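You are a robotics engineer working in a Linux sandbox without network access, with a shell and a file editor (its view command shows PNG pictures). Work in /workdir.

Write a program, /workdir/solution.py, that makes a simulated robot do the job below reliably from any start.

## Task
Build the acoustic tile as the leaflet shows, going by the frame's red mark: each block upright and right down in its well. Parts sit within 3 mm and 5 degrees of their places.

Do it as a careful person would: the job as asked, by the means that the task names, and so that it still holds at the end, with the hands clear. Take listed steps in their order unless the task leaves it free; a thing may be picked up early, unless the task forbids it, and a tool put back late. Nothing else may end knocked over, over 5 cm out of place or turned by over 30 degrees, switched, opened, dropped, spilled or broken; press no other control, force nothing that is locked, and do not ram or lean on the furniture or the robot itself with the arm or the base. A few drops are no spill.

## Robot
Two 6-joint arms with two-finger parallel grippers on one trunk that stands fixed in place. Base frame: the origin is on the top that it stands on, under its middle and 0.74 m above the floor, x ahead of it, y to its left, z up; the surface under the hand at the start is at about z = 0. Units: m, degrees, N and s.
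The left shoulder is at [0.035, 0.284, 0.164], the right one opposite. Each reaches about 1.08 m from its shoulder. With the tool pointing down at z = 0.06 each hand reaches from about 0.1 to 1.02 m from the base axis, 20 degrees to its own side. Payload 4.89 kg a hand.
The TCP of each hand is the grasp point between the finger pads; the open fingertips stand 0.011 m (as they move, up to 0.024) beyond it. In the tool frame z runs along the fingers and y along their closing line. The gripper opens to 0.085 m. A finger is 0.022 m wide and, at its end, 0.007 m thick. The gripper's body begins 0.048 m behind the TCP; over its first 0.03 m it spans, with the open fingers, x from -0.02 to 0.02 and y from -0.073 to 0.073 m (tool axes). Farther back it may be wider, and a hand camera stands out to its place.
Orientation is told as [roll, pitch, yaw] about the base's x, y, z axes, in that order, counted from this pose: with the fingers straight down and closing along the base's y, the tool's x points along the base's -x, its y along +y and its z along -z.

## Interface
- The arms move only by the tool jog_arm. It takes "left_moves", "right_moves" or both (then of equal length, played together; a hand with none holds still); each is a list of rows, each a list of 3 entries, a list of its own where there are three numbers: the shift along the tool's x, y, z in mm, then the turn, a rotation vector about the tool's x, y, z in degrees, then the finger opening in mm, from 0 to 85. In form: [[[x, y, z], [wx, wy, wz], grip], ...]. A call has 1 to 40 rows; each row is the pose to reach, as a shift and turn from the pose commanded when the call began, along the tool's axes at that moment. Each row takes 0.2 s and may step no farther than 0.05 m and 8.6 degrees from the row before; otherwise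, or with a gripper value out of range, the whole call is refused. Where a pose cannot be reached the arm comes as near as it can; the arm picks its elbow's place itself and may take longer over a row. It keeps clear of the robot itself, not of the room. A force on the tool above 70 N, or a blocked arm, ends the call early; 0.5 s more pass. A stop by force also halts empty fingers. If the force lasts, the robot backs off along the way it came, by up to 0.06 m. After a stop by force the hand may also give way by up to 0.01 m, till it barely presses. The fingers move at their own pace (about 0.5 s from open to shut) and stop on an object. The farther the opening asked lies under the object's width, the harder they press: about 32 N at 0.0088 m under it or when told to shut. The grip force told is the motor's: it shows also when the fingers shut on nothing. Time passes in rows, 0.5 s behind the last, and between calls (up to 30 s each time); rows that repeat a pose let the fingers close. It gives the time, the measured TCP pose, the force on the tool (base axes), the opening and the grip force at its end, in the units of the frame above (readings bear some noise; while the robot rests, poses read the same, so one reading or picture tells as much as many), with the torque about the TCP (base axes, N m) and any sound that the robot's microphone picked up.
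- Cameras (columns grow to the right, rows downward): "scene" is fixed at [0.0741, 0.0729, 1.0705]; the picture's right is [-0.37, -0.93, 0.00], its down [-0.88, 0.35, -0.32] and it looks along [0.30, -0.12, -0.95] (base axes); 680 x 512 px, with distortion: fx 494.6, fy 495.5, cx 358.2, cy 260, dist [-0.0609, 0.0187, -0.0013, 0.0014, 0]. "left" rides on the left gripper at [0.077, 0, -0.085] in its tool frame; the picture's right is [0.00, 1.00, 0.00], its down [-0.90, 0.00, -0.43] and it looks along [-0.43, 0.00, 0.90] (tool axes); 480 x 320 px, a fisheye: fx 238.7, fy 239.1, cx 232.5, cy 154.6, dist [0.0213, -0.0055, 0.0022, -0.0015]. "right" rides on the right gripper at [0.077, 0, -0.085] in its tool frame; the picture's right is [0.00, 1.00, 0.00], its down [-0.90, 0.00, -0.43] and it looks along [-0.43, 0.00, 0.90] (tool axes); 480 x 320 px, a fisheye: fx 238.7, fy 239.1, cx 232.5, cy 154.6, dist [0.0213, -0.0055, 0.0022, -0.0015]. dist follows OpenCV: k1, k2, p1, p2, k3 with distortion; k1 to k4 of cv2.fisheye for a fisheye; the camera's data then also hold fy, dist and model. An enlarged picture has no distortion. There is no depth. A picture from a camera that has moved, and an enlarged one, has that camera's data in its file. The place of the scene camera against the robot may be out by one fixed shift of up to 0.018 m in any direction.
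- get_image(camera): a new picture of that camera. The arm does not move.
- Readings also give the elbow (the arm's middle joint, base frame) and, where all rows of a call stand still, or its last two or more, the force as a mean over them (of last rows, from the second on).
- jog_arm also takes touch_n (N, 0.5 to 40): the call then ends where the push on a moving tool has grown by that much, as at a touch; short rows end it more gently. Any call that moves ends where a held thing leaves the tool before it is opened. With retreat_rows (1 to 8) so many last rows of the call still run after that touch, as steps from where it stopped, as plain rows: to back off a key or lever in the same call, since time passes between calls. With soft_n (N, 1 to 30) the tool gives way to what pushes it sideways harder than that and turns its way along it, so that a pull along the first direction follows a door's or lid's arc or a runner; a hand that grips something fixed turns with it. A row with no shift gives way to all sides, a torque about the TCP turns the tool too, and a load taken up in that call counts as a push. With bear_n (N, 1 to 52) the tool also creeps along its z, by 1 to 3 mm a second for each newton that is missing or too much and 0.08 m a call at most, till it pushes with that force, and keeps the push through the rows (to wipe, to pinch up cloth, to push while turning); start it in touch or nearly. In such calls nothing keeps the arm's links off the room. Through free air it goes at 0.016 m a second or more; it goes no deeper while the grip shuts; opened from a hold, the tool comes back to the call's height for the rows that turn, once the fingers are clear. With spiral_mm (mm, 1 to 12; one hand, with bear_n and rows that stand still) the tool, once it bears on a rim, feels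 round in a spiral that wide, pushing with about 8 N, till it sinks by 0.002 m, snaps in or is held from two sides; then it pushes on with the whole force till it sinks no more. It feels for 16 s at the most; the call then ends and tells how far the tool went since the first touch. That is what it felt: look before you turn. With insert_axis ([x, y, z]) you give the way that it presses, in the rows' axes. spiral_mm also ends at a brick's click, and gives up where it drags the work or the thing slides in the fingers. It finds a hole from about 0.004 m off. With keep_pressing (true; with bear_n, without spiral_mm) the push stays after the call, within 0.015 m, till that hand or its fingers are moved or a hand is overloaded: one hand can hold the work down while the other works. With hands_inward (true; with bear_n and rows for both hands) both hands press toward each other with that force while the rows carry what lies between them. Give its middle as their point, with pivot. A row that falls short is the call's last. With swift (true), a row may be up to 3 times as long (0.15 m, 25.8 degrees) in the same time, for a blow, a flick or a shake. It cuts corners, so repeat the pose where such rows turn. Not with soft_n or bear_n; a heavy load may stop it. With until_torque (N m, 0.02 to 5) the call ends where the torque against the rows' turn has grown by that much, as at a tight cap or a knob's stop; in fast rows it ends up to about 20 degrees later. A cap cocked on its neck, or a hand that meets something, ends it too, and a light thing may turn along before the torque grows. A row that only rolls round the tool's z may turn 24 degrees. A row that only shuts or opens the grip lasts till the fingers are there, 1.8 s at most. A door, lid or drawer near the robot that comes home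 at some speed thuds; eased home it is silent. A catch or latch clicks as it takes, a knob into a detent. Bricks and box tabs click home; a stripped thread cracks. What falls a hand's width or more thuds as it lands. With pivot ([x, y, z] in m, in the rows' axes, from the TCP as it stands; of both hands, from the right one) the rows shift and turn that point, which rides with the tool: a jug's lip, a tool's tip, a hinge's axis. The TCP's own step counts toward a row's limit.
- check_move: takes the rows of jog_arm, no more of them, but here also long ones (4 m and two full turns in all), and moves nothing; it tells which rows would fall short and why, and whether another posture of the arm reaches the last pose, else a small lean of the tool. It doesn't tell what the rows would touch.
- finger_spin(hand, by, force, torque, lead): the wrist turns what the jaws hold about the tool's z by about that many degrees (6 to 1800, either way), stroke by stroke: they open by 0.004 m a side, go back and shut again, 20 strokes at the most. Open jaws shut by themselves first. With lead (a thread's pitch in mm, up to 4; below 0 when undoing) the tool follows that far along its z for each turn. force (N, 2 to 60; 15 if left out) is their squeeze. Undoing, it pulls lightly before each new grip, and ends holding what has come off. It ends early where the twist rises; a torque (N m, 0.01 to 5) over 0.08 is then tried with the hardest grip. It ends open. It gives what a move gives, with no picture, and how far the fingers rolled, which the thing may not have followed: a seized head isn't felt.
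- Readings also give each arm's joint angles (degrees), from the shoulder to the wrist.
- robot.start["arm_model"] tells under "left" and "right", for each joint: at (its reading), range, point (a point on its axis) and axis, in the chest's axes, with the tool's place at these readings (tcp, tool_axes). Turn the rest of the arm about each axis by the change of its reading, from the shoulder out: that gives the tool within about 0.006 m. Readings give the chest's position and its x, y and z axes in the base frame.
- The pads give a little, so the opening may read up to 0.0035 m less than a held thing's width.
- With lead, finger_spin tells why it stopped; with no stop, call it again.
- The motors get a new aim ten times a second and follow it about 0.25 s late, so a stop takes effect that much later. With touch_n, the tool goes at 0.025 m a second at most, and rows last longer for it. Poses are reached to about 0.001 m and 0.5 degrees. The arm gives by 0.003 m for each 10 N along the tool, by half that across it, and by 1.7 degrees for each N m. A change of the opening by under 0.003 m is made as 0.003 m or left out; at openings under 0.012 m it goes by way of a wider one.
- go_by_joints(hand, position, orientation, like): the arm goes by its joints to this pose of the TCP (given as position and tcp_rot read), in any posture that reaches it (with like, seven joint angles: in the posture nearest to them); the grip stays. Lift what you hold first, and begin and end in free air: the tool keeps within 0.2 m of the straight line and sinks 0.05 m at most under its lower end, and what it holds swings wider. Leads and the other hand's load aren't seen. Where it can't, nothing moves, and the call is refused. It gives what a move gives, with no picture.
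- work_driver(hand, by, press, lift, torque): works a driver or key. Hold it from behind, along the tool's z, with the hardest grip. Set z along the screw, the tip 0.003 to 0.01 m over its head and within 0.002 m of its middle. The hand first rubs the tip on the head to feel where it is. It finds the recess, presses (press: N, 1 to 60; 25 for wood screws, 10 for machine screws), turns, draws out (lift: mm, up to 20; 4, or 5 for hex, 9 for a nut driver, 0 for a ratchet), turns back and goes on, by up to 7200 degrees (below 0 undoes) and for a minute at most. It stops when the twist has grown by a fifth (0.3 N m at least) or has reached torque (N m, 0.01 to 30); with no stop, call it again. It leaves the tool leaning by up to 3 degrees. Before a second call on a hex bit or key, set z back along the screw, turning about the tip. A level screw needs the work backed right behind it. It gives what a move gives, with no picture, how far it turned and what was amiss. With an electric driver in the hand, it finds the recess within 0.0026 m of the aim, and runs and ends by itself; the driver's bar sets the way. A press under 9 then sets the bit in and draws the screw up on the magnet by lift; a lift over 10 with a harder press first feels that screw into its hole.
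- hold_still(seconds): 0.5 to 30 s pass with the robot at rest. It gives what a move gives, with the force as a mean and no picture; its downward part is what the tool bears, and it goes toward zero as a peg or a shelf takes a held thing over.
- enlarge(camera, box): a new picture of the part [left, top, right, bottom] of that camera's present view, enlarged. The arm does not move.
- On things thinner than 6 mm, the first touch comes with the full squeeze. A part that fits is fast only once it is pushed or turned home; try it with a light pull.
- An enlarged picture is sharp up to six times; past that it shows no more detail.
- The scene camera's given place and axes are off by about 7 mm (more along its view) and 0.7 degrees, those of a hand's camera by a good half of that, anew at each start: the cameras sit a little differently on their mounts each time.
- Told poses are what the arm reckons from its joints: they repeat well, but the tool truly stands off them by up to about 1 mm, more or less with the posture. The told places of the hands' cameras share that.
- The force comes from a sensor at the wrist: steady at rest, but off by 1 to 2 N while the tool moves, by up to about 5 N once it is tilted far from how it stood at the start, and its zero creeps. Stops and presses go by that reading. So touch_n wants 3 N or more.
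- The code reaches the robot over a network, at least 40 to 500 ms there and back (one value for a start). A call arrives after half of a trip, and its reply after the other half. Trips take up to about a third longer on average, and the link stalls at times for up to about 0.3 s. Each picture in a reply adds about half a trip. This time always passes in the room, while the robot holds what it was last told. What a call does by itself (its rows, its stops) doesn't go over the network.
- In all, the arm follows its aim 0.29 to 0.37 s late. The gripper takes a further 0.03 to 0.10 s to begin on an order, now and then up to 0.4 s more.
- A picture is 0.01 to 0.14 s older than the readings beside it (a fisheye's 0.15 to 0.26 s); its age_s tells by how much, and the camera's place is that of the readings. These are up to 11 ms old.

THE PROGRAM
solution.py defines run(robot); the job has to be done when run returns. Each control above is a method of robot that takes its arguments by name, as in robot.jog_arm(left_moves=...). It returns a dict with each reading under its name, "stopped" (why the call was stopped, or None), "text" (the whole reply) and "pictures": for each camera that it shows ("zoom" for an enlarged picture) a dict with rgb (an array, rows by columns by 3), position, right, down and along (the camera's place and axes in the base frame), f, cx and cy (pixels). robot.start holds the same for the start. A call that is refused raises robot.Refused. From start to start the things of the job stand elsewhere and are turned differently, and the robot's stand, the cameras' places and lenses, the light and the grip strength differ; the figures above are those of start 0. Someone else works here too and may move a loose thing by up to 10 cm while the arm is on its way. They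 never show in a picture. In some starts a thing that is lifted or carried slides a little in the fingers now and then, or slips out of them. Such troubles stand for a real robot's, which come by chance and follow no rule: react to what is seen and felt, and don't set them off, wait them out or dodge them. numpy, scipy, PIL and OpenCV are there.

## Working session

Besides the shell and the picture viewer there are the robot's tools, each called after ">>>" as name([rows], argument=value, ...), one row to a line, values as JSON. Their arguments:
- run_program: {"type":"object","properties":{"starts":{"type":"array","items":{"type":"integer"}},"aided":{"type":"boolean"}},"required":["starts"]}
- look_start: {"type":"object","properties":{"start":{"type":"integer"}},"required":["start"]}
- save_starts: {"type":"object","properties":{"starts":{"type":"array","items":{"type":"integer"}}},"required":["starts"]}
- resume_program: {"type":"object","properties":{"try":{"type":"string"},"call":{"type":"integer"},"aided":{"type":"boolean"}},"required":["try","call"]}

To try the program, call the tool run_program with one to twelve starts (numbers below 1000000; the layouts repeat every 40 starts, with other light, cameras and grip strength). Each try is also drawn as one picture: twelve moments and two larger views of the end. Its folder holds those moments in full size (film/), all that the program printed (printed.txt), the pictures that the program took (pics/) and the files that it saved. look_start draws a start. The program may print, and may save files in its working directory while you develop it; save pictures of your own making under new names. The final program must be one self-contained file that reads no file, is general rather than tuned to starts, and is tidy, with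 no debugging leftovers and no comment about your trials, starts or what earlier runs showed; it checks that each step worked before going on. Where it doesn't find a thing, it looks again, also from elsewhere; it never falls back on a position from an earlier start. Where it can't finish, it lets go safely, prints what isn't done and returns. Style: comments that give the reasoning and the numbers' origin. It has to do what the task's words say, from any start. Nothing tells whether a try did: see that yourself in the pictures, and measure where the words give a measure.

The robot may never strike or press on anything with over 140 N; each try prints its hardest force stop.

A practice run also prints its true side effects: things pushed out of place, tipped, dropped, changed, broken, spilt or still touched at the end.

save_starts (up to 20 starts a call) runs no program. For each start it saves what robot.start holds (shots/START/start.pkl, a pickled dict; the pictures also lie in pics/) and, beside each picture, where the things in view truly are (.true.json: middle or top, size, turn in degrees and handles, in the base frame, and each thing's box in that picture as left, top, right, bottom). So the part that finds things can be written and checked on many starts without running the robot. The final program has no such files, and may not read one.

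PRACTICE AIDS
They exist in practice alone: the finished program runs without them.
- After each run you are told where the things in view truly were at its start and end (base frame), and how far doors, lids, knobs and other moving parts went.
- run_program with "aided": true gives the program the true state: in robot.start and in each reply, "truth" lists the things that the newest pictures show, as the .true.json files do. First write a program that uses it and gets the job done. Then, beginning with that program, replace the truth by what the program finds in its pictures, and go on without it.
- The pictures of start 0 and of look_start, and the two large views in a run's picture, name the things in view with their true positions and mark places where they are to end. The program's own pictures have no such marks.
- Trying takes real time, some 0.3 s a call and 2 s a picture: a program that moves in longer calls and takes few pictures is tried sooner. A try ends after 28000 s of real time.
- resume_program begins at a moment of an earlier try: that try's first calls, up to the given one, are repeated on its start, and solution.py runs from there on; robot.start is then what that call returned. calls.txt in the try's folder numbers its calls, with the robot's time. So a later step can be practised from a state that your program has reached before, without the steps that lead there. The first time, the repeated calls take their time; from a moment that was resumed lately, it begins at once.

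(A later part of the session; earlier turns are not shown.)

View /tmp/a.png

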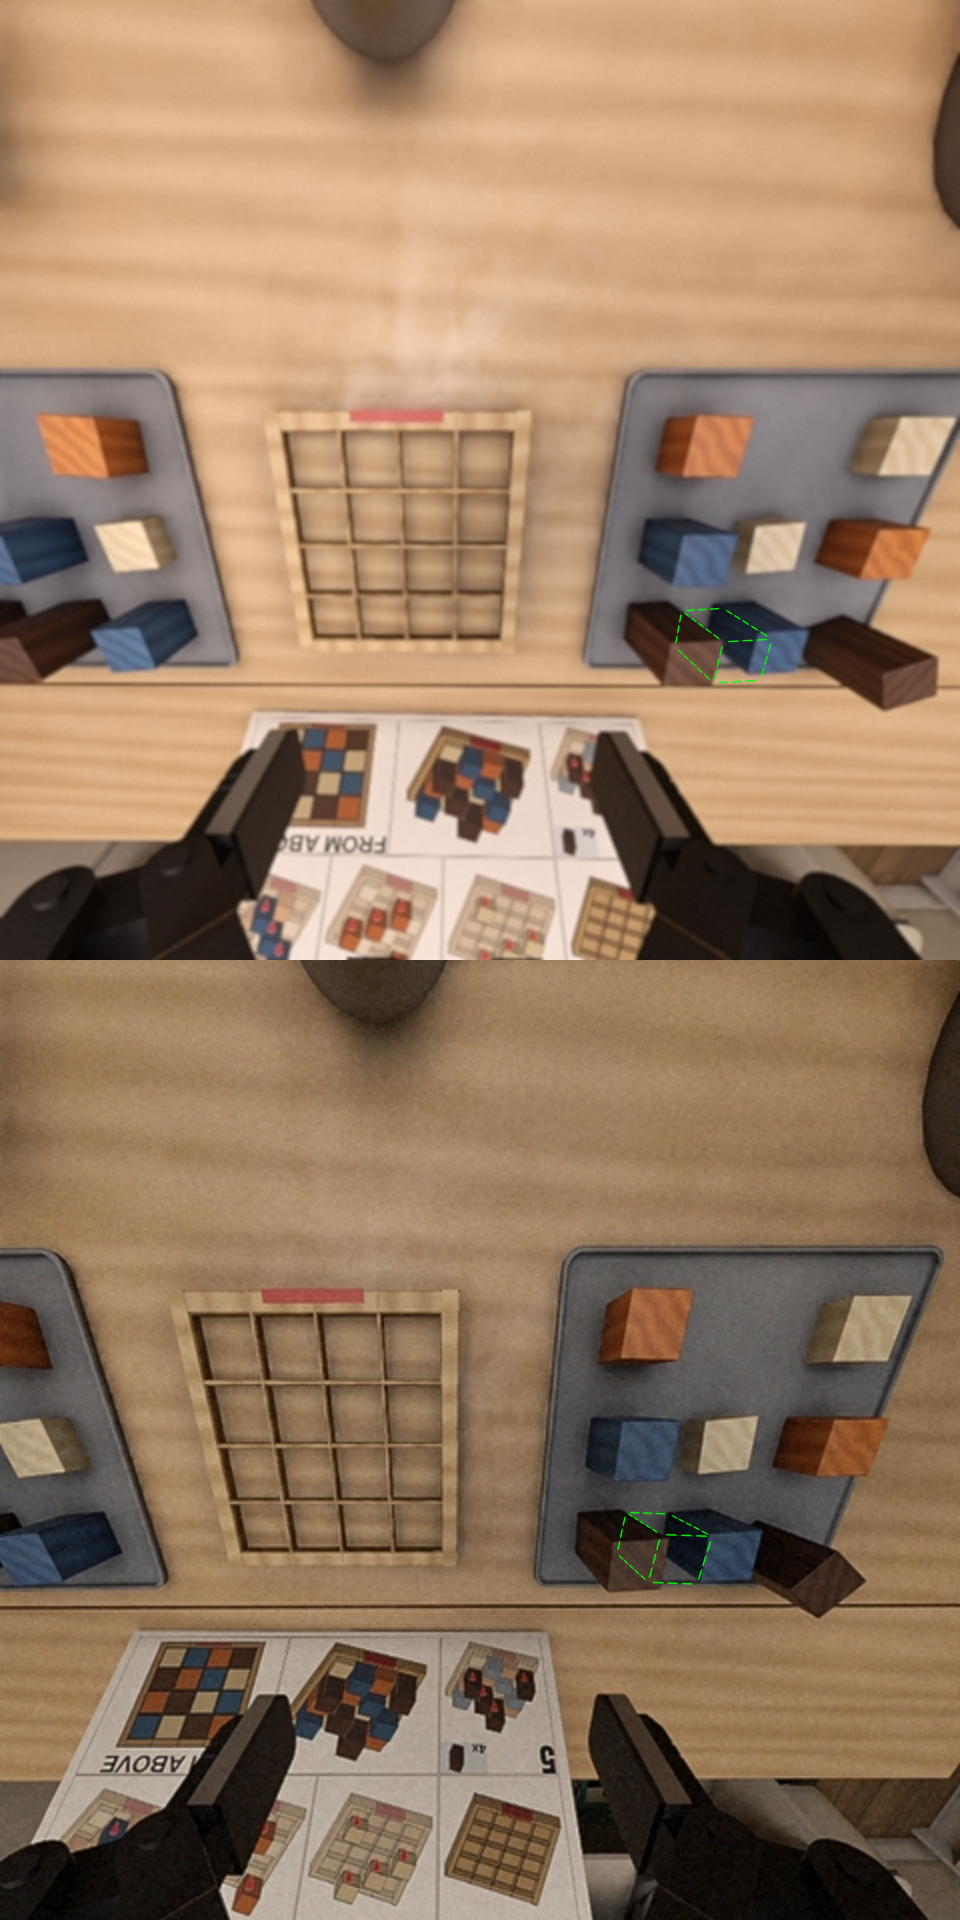

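```bash
cd /workdir && ls && ls src dev runs && wc -l src/*.py && cat dev/make.sh
```

```text
dev
pics
runs
shots
solution.py
src
start0
dev:
base.py
debug.py
drops.py
geo.py
lib.py
make.sh
mounts.pkl
odd.py
pairs.py
pal.py
pal2.py
reach.py
rl.py
sheet.py
t1.py
t10.py
t11.py
t12.py
t13.py
t14.py
t15.py
t16.py
t17.py
t18.py
t19.py
t1lib.py
t2.py
t20.py
t21.py
t3.py
t4.py
t5.py
t6.py
t7.py
t8.py
t9.py
tones.py
tones2.py

runs:
003_start3
004_start0
005_start0
006_start19
007_start1
007_start10
007_start16
007_start22
007_start25
007_start34
007_start4
007_start7
008_start0
008_start1
009_start0
010_start0
010_start7
011_start0
011_start1
012_start0
012_start11
012_start2
012_start3
012_start5
012_start6
012_start8
012_start9

src:
00_head.py
10_core.py
20_frame.py
30_blocks.py
40_hand.py
50_job.py
   64 src/00_head.py
  325 src/10_core.py
  103 src/20_frame.py
  228 src/30_blocks.py
  127 src/40_hand.py
  503 src/50_job.py
 1350 total
#!/bin/bash
cd /workdir
cat src/[0-9]*.py > solution.py
for f in "$@"; do cat dev/$f.py >> solution.py; done
python3 -m py_compile solution.py && rm -rf __pycache__ && wc -l solution.py
```

```bash
cd /workdir && cat src/00_head.py src/10_core.py src/20_frame.py
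```

```text
"""Builds the acoustic tile: sixteen blocks go into the wells of a frame as the leaflet shows.

Everything is found with the hand cameras, by fitting the edges of known shapes to the pictures.
The pattern is read from the leaflet's view from above and laid on the frame by its red mark.
Each block is looked at before it is gripped, again in the hand together with the frame (so that
the camera's errors cancel), lowered by touch, and looked at once more in its well. A block that
is not where it was is searched for, and stood up again if it has fallen over.

Units are metres, degrees and newtons, in the base frame unless told otherwise.
"""
import heapq
from functools import cached_property
from itertools import combinations, count, product

import cv2
import numpy as np
from scipy.spatial.transform import Rotation

UP = np.array([0.0, 0.0, 1.0])
DOWN = np.diag([-1.0, 1.0, -1.0])       # the tool's axes at roll = pitch = yaw = 0
CORNERS = np.array(list(product((-1.0, 1.0), repeat=3)))

# The kit, as measured in close pictures. The kinds stand in the order of the leaflet's steps.
SIDE = 0.040
HEIGHT = {"cream": 0.030, "orange": 0.050, "blue": 0.070, "brown": 0.090}
EASED = 0.0004                          # a block's rounded edges show this much inside its size
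FRAME, PITCH, WELL = 0.202, 0.0445, 0.041
FLOOR, BEVEL, RIM = 0.016, 0.028, 0.030  # heights: a well's floor, the foot of its lead-in, the top
MARK = (-0.1015, -0.0935, 0.035)        # the red bar: from x, to x, half its length
CELLS = list(product(range(4), repeat=2))   # (row, column); row 0 lies along the mark
TRAY = 0.005                            # a tray's floor over the table
SHEET, LEAN = (0.420, 0.297), 30        # the leaflet is an A3 card that leans back
PANEL = (0.010, 0.099, 0.132)           # its view from above: foot and top over the table, way to the card's middle

# Shades of each material, lit and in shadow: log(R/G) and log(G/B) against the frame's wood (which
# takes out the light's and the camera's cast), and log brightness against the picture's light parts.
PALETTE = {
    "cream": [(-0.10, -0.13, 0.2), (-0.11, -0.13, -0.2), (-0.10, -0.05, -0.45)],
    "orange": [(0.18, -0.04, 0.0), (0.29, 0.15, -0.35), (0.45, 0.31, -1.05)],
    "blue": [(-0.35, -0.49, -0.25), (-0.43, -0.56, -1.1), (-0.25, -0.42, -1.25), (-0.10, -0.28, -1.35)],
    "brown": [(0.03, -0.21, -0.55), (0.13, -0.09, -0.95), (0.13, -0.12, -1.8), (0.24, 0.06, -1.6), (0.45, 0.10, -2.05)],
    "pale": [(-0.13, -0.23, 0.2), (-0.11, -0.21, -0.25), (-0.7, -0.3, -0.7)],       # white things, teal cloth
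    "other": [(0.02, -0.07, 0.0), (0.02, -0.01, -0.15), (0.03, 0.04, -0.5), (0.16, 0.26, -1.1),     # table and frame
              (-0.15, -0.28, -0.05), (-0.19, -0.31, -0.3),                          # trays
              (-0.08, -0.16, -1.0), (-0.06, -0.18, -2.25), (0.45, -0.22, -0.3)]}    # the robot, the red mark
WOOD = (180, 150, 110)                  # that wood in neutral light
CLEAR_EDGE = 0.05                       # contrast that stands out from the grain of wood and camera
SURE = 0.62                             # merit of a fit: real blocks reach 0.8, chance likenesses 0.5

# Parts of a hand camera's picture to enlarge (left, top, right, bottom).
WIDE = [60, 0, 420, 200]                # the table before the fingers, about 0.5 m of it from 0.3 m up
AHEAD = [105, 0, 360, 200]              # the whole frame from 0.17 m up
NEAR = [90, 5, 375, 290]                # the fingers, what they hold and what stands round them

# The arms.
BASE = (0.06, 0.42, 0.135)              # an arm's first axis (x, |y|), and how far inside it the arm works
FOLDED = 0.233                          # with its wrist nearer to that axis, an arm meets itself (by check_move)
ROLL = 160                              # the last joint ends at 175 degrees
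OPEN, SQUEEZE = 0.085, 0.011            # full grip comes 8.8 mm under the width; the pads give 2 mm more
TOUCH = 4                               # the force reads up to 2 N off while the tool moves
ROOM = 0.02                             # kept round hand and load on the way: rows cut corners, loads may slide
TIGHT = 0.0025                          # least room at a grip: a millimetre each for arm and camera, and a little


# ---------------------------------------------------------------- geometry

def turn(vector):
    """Rotation matrix (or matrices) of a rotation vector in degrees."""
    return Rotation.from_rotvec(vector, degrees=True).as_matrix()


def turn_z(angle):
    return turn(np.multiply.outer(angle, UP))


def angle_between(a, b):
    """The angle in degrees between two orientations."""
    return np.degrees(Rotation.from_matrix(a.T @ b).magnitude())


def heading(vector):
    return np.degrees(np.arctan2(vector[1], vector[0]))


def lattice(*ticks):
    """All combinations of the ticks, one to a row."""
    return np.stack(np.meshgrid(*ticks, indexing="ij"), -1).reshape(-1, len(ticks))


class Pose:
    """A place and three axes (the matrix's columns); a @ b is b, told in a's axes."""

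    def __init__(self, at=(0, 0, 0), axes=np.eye(3)):
        self.at, self.axes = np.array(at, float), np.array(axes, float)

    def __matmul__(self, other):
        return Pose(self.out(other.at), self.axes @ other.axes)

    def inverse(self):
        return Pose(-self.at @ self.axes, self.axes.T)

    def out(self, points):
        return np.asarray(points) @ self.axes.T + self.at

    def into(self, points):
        return (np.asarray(points) - self.at) @ self.axes

    def shifted(self, by):
        return Pose(self.at + by, self.axes)

    def nudged(self, by, axes=np.eye(3)):
        """Shifted by by[:3] and turned in place by by[3:], along and about the given axes."""
        return Pose(self.at + axes @ by[:3], turn(axes @ by[3:]) @ self.axes)

    @property
    def tilt(self):
        """Degrees between its z and the plumb line, either way up."""
        return np.degrees(np.arccos(min(1.0, abs(self.axes[2, 2]))))


class Box:
    """A cuboid: a block (then it has a kind), a part of the hand or another obstacle."""

    def __init__(self, pose, size, kind=None):
        self.pose, self.half, self.kind = pose, np.array(size, float) / 2, kind

    def at(self, pose):
        return Box(pose, 2 * self.half, self.kind)

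    def carried(self, pose):
        return self.at(pose @ self.pose)

    def corners(self):
        return self.pose.out(CORNERS * self.half)

    def grown(self, by):
        return Box(self.pose, 2 * (self.half + by), self.kind)

    def distance(self, points):
        """Distance of points from the surface; below 0 inside."""
        over = np.abs(self.pose.into(points)) - self.half
        return np.linalg.norm(np.maximum(over, 0), axis=-1) + np.minimum(over.max(-1), 0)

    def hides(self, eye, points, grow=0.0):
        """Which of the points lie behind it, seen from the eye."""
        start = self.pose.into(eye)
        ray = self.pose.into(points) - start + 1e-12
        a, b = (-self.half - grow - start) / ray, (self.half + grow - start) / ray
        enter, leave = np.minimum(a, b).max(-1), np.maximum(a, b).min(-1)
        return (enter < leave) & (enter < 1) & (leave > 0)


def span(low, high):
    """The box between two corners."""
    return Box(Pose(np.add(low, high) / 2), np.abs(np.subtract(high, low)))


def clearance(moving, fixed, sweep=(0, 0, 0)):
    """The least room between two lists of boxes while the first shifts along the sweep; 0 if they meet.
    Where two boxes would meet is a solid spanned by seven edges, and each pair of these gives a face."""
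    edges = np.empty((len(moving), len(fixed), 7, 3))
    edges[:, :, :3] = np.array([(box.pose.axes * box.half).T for box in moving])[:, None]
    edges[:, :, 3:6] = [(box.pose.axes * box.half).T for box in fixed]
    edges[:, :, 6] = np.divide(sweep, 2)
    apart = [box.pose.at for box in fixed] - np.array([box.pose.at for box in moving])[:, None] - edges[:, :, 6]
    first, second = np.triu_indices(7, 1)
    normals = np.cross(edges[:, :, first], edges[:, :, second])
    normals /= np.linalg.norm(normals, axis=-1, keepdims=True) + 1e-12
    room = np.abs(normals @ apart[..., None])[..., 0] - np.abs(normals @ edges.swapaxes(2, 3)).sum(-1)
    return max(room.max(-1).min(), 0.0)


def block(kind, pose=Pose()):
    return Box(pose, (SIDE, SIDE, HEIGHT[kind]), kind)


def fingertip(gap):
    """How far the fingertips stand beyond the TCP. The pads swing on 57.5 mm links: this gives
    the maker's 11 mm (open) and 24 mm (shut)."""
    return np.sqrt(0.0575 ** 2 - (gap / 2 - 0.0055) ** 2) - 0.033


def hand_boxes(gap):
    """The hand in its own axes at this opening, as measured with the other hand's camera."""
    tip, y = fingertip(gap), gap / 2
    boxes = [span((-0.02, -0.04, -0.095), (0.02, 0.04, -0.048)),         # palm
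             span((-0.038, -0.038, -0.20), (0.038, 0.038, -0.095)),      # wrist
             span((-0.054, -0.018, -0.12), (-0.03, 0.018, -0.083)),      # connector
             span((0.038, -0.015, -0.125), (0.093, 0.015, -0.095)),      # camera and its bracket
             span((0.062, -0.015, -0.095), (0.093, 0.015, -0.087))]
    inner, outer = (y + 0.008, tip - 0.043), (y + 0.0245, tip - 0.049)   # a finger's two pivots, (y, z)
    for s in (1, -1):
        boxes += [span((-0.011, s * y, tip - 0.006), (0.011, s * (y + 0.007), tip)),           # fingertip
                  span((-0.011, s * y, tip - 0.038), (0.011, s * (y + 0.013), tip - 0.006))]   # finger
        for low, high, width in ((inner, (0.013, -0.0745), 0.039), (outer, (0.061, tip - 0.096), 0.028), (inner, outer, 0.02)):
            low, high = np.array([0, s * low[0], low[1]]), np.array([0, s * high[0], high[1]])
            slant = turn((np.degrees(np.arctan2(high[1] - low[1], low[2] - high[2])), 0, 0))
            boxes.append(Box(Pose((low + high) / 2, slant), (width, 0.012, 0.012 + np.linalg.norm(high - low))))   # link
    return boxes


# ---------------------------------------------------------------- pictures and edge fitting

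class Picture:
    """An enlarged (so undistorted) picture of a hand camera. What its screens cover (the hand as it
    stood, and the leaflet with its drawings of blocks) counts as unseen."""

    def __init__(self, data, tool, gap, mount=Pose(), wood=WOOD, screens=()):
        self.rgb, self.wood = np.asarray(data["rgb"], np.float32), np.asarray(wood, np.float32)
        axes = Rotation.from_matrix(np.column_stack([data["right"], data["down"], data["along"]]))
        self.told = Pose(data["position"], axes.as_matrix())
        self.camera = self.told @ mount
        self.f, self.middle = data["f"], np.array([data["cx"], data["cy"]])
        self.tool = tool
        # The fingers count as 5 mm wider open, or their margin would cover the edges of what they hold.
        self.screens = [box.carried(tool) for box in hand_boxes(gap + 0.005) if box.pose.at[2] > -0.09] + list(screens)
        self.smooth = cv2.GaussianBlur(self.rgb, (0, 0), 0.7)

    @cached_property
    def colours(self):
        """For each name of the palette, how likely each pixel shows it."""
        log = np.log(cv2.GaussianBlur(self.rgb, (0, 0), 1.2) + 6) - np.log(self.wood + 6)
        grey = self.smooth.mean(2) + 6
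        tones = log[..., 0] - log[..., 1], log[..., 1] - log[..., 2], np.log(grey / np.percentile(grey, 75))
        # Light and shade change the brightness about seven times as much as the hue.
        apart = np.array([np.min([(tones[0] - a) ** 2 + (tones[1] - b) ** 2 + ((tones[2] - c) / 7) ** 2
                                  for a, b, c in shades], 0) for shades in PALETTE.values()])
        likely = np.exp((apart.min(0) - apart) / 0.004)
        return dict(zip(PALETTE, likely / likely.sum(0)))

    @cached_property
    def edge_maps(self):
        """For 12 directions of the normal: 0 to 1, how clear an edge passes within two pixels."""
        dx, dy = (cv2.Sobel(self.smooth, cv2.CV_32F, *d, scale=0.25) / (self.smooth + 25) for d in ((1, 0), (0, 1)))
        xx, yy, xy = (dx * dx).mean(2), (dy * dy).mean(2), (dx * dy).mean(2)
        strength, way = np.minimum(np.sqrt(xx + yy) / (3 * CLEAR_EDGE), 1), np.arctan2(2 * xy, xx - yy) / 2
        return np.array([cv2.blur(cv2.dilate(strength * (np.abs(np.cos(way - k * np.pi / 12)) > 0.95),
                                             np.ones((3, 3))), (3, 3)) for k in range(12)])

    @cached_property
    def unscreened(self):
        """1 for the pixels that show the scene, 0 for the others and for the border (so for all outside)."""
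        rows, columns = self.rgb.shape[:2]
        far = self.camera.at + 2 * self.rays(lattice(np.arange(0, rows, 3), np.arange(0, columns, 3))[:, ::-1] + 1)
        hidden = np.any([box.hides(self.camera.at, far, 0.001) for box in self.screens], 0)
        mask = cv2.resize(np.float32(~hidden).reshape((rows + 2) // 3, -1), (columns, rows))
        mask[[0, -1]] = mask[:, [0, -1]] = 0
        return mask

    def project(self, points, camera=None):
        local = (camera or self.camera).into(points)
        return self.f * local[..., :2] / np.maximum(local[..., 2:], 1e-3) + self.middle

    def rays(self, pixels):
        flat = (np.asarray(pixels, float) - self.middle) / self.f
        return np.concatenate([flat, np.ones_like(flat[..., :1])], -1) @ self.camera.axes.T

    def on_plane(self, pixels, z):
        rays = self.rays(pixels)
        return self.camera.at + rays * ((z - self.camera.at[2]) / np.minimum(rays[..., 2:], -1e-3))

    def scale(self, points):
        """Pixels to the metre at these points."""
        return self.f / np.maximum(self.camera.into(points)[..., 2], 0.02)

    def inside(self, pixels, margin=2):
        return ((pixels > margin) & (pixels < np.array(self.rgb.shape[1::-1]) - 1 - margin)).all(-1)

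    def sees(self, points, others=(), margin=2):
        seen = self.inside(self.project(points), margin)
        for box in self.screens:
            seen &= ~box.hides(self.camera.at, points, 0.0015)
        for box in others:
            seen &= ~box.hides(self.camera.at, points, -2 * EASED)
        return seen


def sample(image, pixels):
    """The image's values at any array of (column, row) places."""
    flat = np.asarray(pixels, np.float32).reshape(-1, 2)
    grid = np.zeros((len(flat) // 1024 + 1, 1024, 2), np.float32)      # remap wants short sides
    grid.reshape(-1, 2)[:len(flat)] = flat
    values = cv2.remap(image, grid, None, cv2.INTER_LINEAR, borderMode=cv2.BORDER_REPLICATE)
    return values.reshape((-1,) + image.shape[2:])[:len(flat)].reshape(np.shape(pixels)[:-1] + image.shape[2:])


def pieces(start, end, number, dark=(0, 0, 0), weight=1.0):
    """An edge, cut up. A row: middle, half length along it, way to its darker side (0: either), weight."""
    start, end = np.array(start, float), np.array(end, float)
    step = (end - start) * 0.88 / number         # the corners themselves are left out
    return [np.r_[(start + end) / 2 + (k - (number - 1) / 2) * step, step / 2, dark, weight] for k in range(number)]


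def box_edges(box, eye, weight=1.0, above=-np.inf):
    """The edges of the faces that are turned to the eye."""
    local, half, rows = box.pose.into(eye), box.half - EASED, []
    for k in range(3):
        i, j = (k + 1) % 3, (k + 2) % 3
        for si, sj in ((1, 1), (1, -1), (-1, 1), (-1, -1)):
            if si * local[i] > half[i] or sj * local[j] > half[j]:
                ends = np.zeros((2, 3))
                ends[:, i], ends[:, j], ends[:, k] = si * half[i], sj * half[j], (-half[k], half[k])
                rows += pieces(*box.pose.out(ends), round(half[k] / 0.007), weight=weight)
    rows = np.reshape(rows, (-1, 10))
    return rows[rows[:, 2] > above]


def match_edges(picture, pose, edges, others, reach):
    """Looks for each visible piece of edge up to reach (m) to either side of where the pose puts it.
    Gives the pieces, their normals in the picture, the places found, their offsets (m) and contrast."""
    middle, half = pose.out(edges[:, :3]), edges[:, 3:6] @ pose.axes.T
    seen = picture.sees(np.stack([middle - half, middle + half]), others, 4).all(0)
    edges, middle, half = edges[seen], middle[seen], half[seen]
    at = picture.project(middle)
    along = (picture.project(middle + half) - picture.project(middle - half)) / 2
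    length = np.linalg.norm(along, axis=1)
    normal = along[:, ::-1] * (1, -1) / np.maximum(length, 1e-6)[:, None]
    scale = picture.scale(middle)
    wide = np.maximum(reach * scale, 1.6)                          # under that the blur rules
    steps = np.linspace(-1, 1, 2 * int(min(wide.max(initial=1), 20) * 1.5) + 3)
    spots = (at[:, None, None] + np.linspace(-1, 1, 7)[:, None] * along[:, None, None]
             + (wide[:, None] * steps)[..., None, None] * normal[:, None, None])
    one_side = sample(picture.smooth, spots + normal[:, None, None]).mean(2)
    other_side = sample(picture.smooth, spots - normal[:, None, None]).mean(2)
    change = one_side - other_side
    darker = np.sign(((picture.project(middle + 1e-3 * edges[:, 6:9] @ pose.axes.T) - at) * normal).sum(1).round(6))
    step = np.where(darker[:, None] != 0, -darker[:, None] * change.mean(2), np.sqrt((change ** 2).mean(2)))
    # Contrast is told against the local brightness, so that edges between dark faces count too.
    contrast = step / ((one_side + other_side).mean(2) / 2 + 25)
    peak = (step[:, 1:-1] >= step[:, :-2]) & (step[:, 1:-1] > step[:, 2:])
    merit = peak * np.sqrt(np.clip(contrast[:, 1:-1], 0, 0.4)) * (1 - 0.4 * steps[1:-1] ** 2)
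    rows, best = np.arange(len(edges)), merit.argmax(1) + 1
    before, top, after = step[rows, best - 1], step[rows, best], step[rows, best + 1]
    between = np.clip((after - before) / np.maximum(2 * (2 * top - before - after), 1e-6), -0.5, 0.5)
    offset = wide * (steps[best] + between * (steps[1] - steps[0]))
    found = np.where(merit.max(1) > 0, contrast[rows, best], 0)
    keep = length > 1.2                                            # not those seen end on
    return edges[keep], normal[keep], (at + offset[:, None] * normal)[keep], (offset / scale)[keep], found[keep]


def settle(residuals, start, steps, rounds=3):
    """Gauss-Newton with Cauchy weights. residuals(x) gives (measured, prior), both in sigmas."""
    x = np.array(start, float)
    for _ in range(rounds):
        measured, prior = residuals(x)
        now = np.r_[measured, prior]
        slopes = np.stack([np.concatenate(residuals(x + step)) - now for step in np.diag(steps)], 1)
        weights = np.r_[1 / (1 + measured ** 2), np.ones(len(prior))]
        x -= steps * np.linalg.solve(slopes.T * weights @ slopes + 1e-9 * np.eye(len(x)), slopes.T * weights @ now)
    return x


def edge_misses(picture, pose, match, reach, camera=None):
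    edges, normal, target, _, contrast = match
    middle = pose.out(edges[:, :3])
    miss = ((picture.project(middle, camera) - target) * normal).sum(1)
    sigma = np.maximum(0.35 * reach * picture.scale(middle), 0.5)
    return miss / sigma * edges[:, 9] * np.clip(contrast / CLEAR_EDGE - 0.4, 0, 1)


def fit(pictures, pose, model, spread, reaches=(0.006, 0.003, 0.0015), axes=np.eye(3)):
    """Moves a model from the pose till its edges lie on those of the pictures.
    model(pose, picture) gives its edges in its own axes and the boxes that may hide them. spread is
    how far it may be off along and about the axes (0: not at all).
    Gives the pose, the share of the visible edge pieces that are there, and their number."""
    spread = np.array(spread, float)
    free, x = np.flatnonzero(spread), np.zeros(np.count_nonzero(spread))

    def posed(values):
        by = np.zeros(6)
        by[free] = values
        return pose.nudged(by, axes)

    def matches(reach):
        return [match_edges(p, posed(x), *model(posed(x), p), reach) for p in pictures]

    for reach in reaches:
        found = matches(reach)

        def residuals(values):
            now = posed(values)
            return (np.concatenate([edge_misses(p, now, m, reach) for p, m in zip(pictures, found)]),
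                    values / spread[free])
        x = settle(residuals, x, np.where(free < 3, 1e-5, 1e-2))
    there = np.concatenate([(m[4] > CLEAR_EDGE) & (np.abs(m[3]) < np.maximum(0.001, 1.1 / p.scale(pose.at)))
                            for p, m in zip(pictures, matches(0.0015))])
    return posed(x), there.sum() / max(len(there), 1), len(there)


# ---------------------------------------------------------------- the frame

def well_middle(cell):
    """In the frame's axes: x leads away from the red mark, y to the left, z up from the table."""
    return np.array([(cell[0] - 1.5) * PITCH, (cell[1] - 1.5) * PITCH, 0.0])


def seated(kind, cell):
    """A block right down in a well, in the frame's axes."""
    return block(kind, Pose(well_middle(cell) + (FLOOR + HEIGHT[kind] / 2) * UP))


def frame_model(filled, others=()):
    """The model for fit(): the walls of the empty wells, the red mark and the seated blocks."""
    inside = [seated(kind, cell) for cell, kind in filled.items()]

    def model(pose, picture):
        eye, rows = pose.into(picture.camera.at), []
        scale = picture.scale(pose.out([well_middle(cell) for cell in CELLS]))
        for cell, pixels in zip(CELLS, scale):
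            for out in () if cell in filled else np.array([(1, 0, 0), (-1, 0, 0), (0, 1, 0), (0, -1, 0)]):
                wall, along = well_middle(cell) + out * WELL / 2, np.cross(UP, out)
                slant = (wall - eye) * (BEVEL - FLOOR) / (eye[2] - BEVEL)
                if slant @ out * pixels > min(3.5, 0.002 * pixels) and slant @ out < WELL * 0.6:
                    # A wall is darker than the bevel over it and the floor before it. Where the bevel
                    # ends to the eye depends on the light, so the wall's foot counts for more; one
                    # end of the foot lies behind the next wall.
                    ends = np.array([-WELL / 2, WELL / 2])
                    foot = np.clip(ends + slant @ along, *ends)
                    rows += pieces(*(wall + np.outer(ends, along) + BEVEL * UP), 2, -UP, 0.6)
                    rows += pieces(*(wall + np.outer(foot, along) + FLOOR * UP), 2, UP)
        outer, inner, half = MARK
        rows += pieces((inner, -half, RIM), (inner, half, RIM), 4)
        for y in (-half, half):
            rows += pieces((outer, y, RIM), (inner, y, RIM), 1)
        edges = [np.reshape(rows, (-1, 10))] + [box_edges(b, eye, 0.7, RIM + 0.004) for b in inside]
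        return np.concatenate(edges), [b.carried(pose) for b in inside] + list(others)
    return model


def redness(rgb):
    """About 0 for the woods, 0.1 for orange and brown tops, 0.2 to 0.4 for the mark."""
    return (rgb[..., 0] - 2 * rgb[..., 1] + rgb[..., 2]) / (rgb.sum(-1) + 30)


def find_frame(picture, filled, others=()):
    """Tries each red bar of the mark's size, with the frame on either side of it. None if none fits."""
    step, best = 0.0015, (None, 0.0)
    ticks = np.arange(-0.42, 0.42, step)
    ground = np.c_[lattice(ticks, ticks) + picture.camera.at[:2], np.full(len(ticks) ** 2, RIM)]
    pixels = picture.project(ground)
    red = (redness(sample(picture.smooth, pixels)) * picture.inside(pixels)).reshape(len(ticks), -1)
    for level in (0.2, 0.12):
        _, labels, stats, _ = cv2.connectedComponentsWithStats((red > level).astype(np.uint8))
        for k in np.flatnonzero(np.abs(stats[:, 4] * step ** 2 - 0.0011) < 0.0009):
            points = ground[labels.ravel() == k]
            middle = points.mean(0)
            _, extent, axes = np.linalg.svd(points - middle, full_matrices=False)
            length, width = extent[:2] * np.sqrt(12 / len(points))
            if not (0.05 < length < 0.09 and width < 0.025):
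                continue
            for yaw in heading(axes[0]) + np.array([90, -90]):
                guess = Pose(middle - RIM * UP, turn_z(yaw)) @ Pose((-(MARK[0] + MARK[1]) / 2, 0, 0))
                pose, share, seen = fit([picture], guess, frame_model(filled, others),
                                        (0.02, 0.02, 0.004, 0, 0, 5), (0.014, 0.01, 0.006, 0.003, 0.002))
                if seen >= 30 and share > max(best[1], 0.65):
                    best = Pose(pose.at * (1, 1, 0), pose.axes), share
        if best[0] is not None:
            break
    return best[0]


def wood_colour(picture, frame):
    """The frame's wood as this camera shows it, from the two sides of the rim that flank the mark."""
    rim = frame.out(lattice(np.linspace(-0.09, 0.09, 40), np.array([-1, 1]) * (FRAME / 2 - 0.007), [RIM]))
    return np.median(sample(picture.smooth, picture.project(rim[picture.sees(rim)])), 0)


def calibrate(pictures, frame, filled):
    """Where a hand camera truly sits, from views of the frame with the hand turned different ways:
    the mount's error turns with the hand and the frame does not. Gives (mount, frame), or None."""
    model, found = frame_model(filled), []
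    for picture in pictures:
        pose, share, seen = fit([picture], frame, model, (0.02, 0.02, 0.01, 1, 1, 3),
                                (0.014, 0.01, 0.006, 0.003, 0.0015))
        if share < 0.65 or seen < 40:
            return None
        found.append(match_edges(picture, pose, *model(pose, picture), 0.0015))

    def unpack(x):
        return Pose().nudged(x[:6]), frame.nudged(np.r_[x[6:8], 0, 0, 0, x[8]])

    def residuals(x):
        mount, pose = unpack(x)
        misses = [edge_misses(p, pose, m, 0.004, p.told @ mount) for p, m in zip(pictures, found)]
        # The mounts are out by about 4 mm and 0.4 degrees. Neighbouring pieces of edge share their
        # errors, so this knowledge gets a high weight against them.
        return np.concatenate(misses), x[:6] / (0.004, 0.004, 0.004, 0.3, 0.3, 0.3)
    x = settle(residuals, np.zeros(9), np.array([1e-5] * 3 + [1e-2] * 3 + [1e-5, 1e-5, 1e-2]), 12)
    # Views that disagree by more than the arm's own millimetre mean that the frame was moved meanwhile.
    return unpack(x) if np.percentile(np.abs(residuals(x)[0]), 80) < 0.7 else None
```

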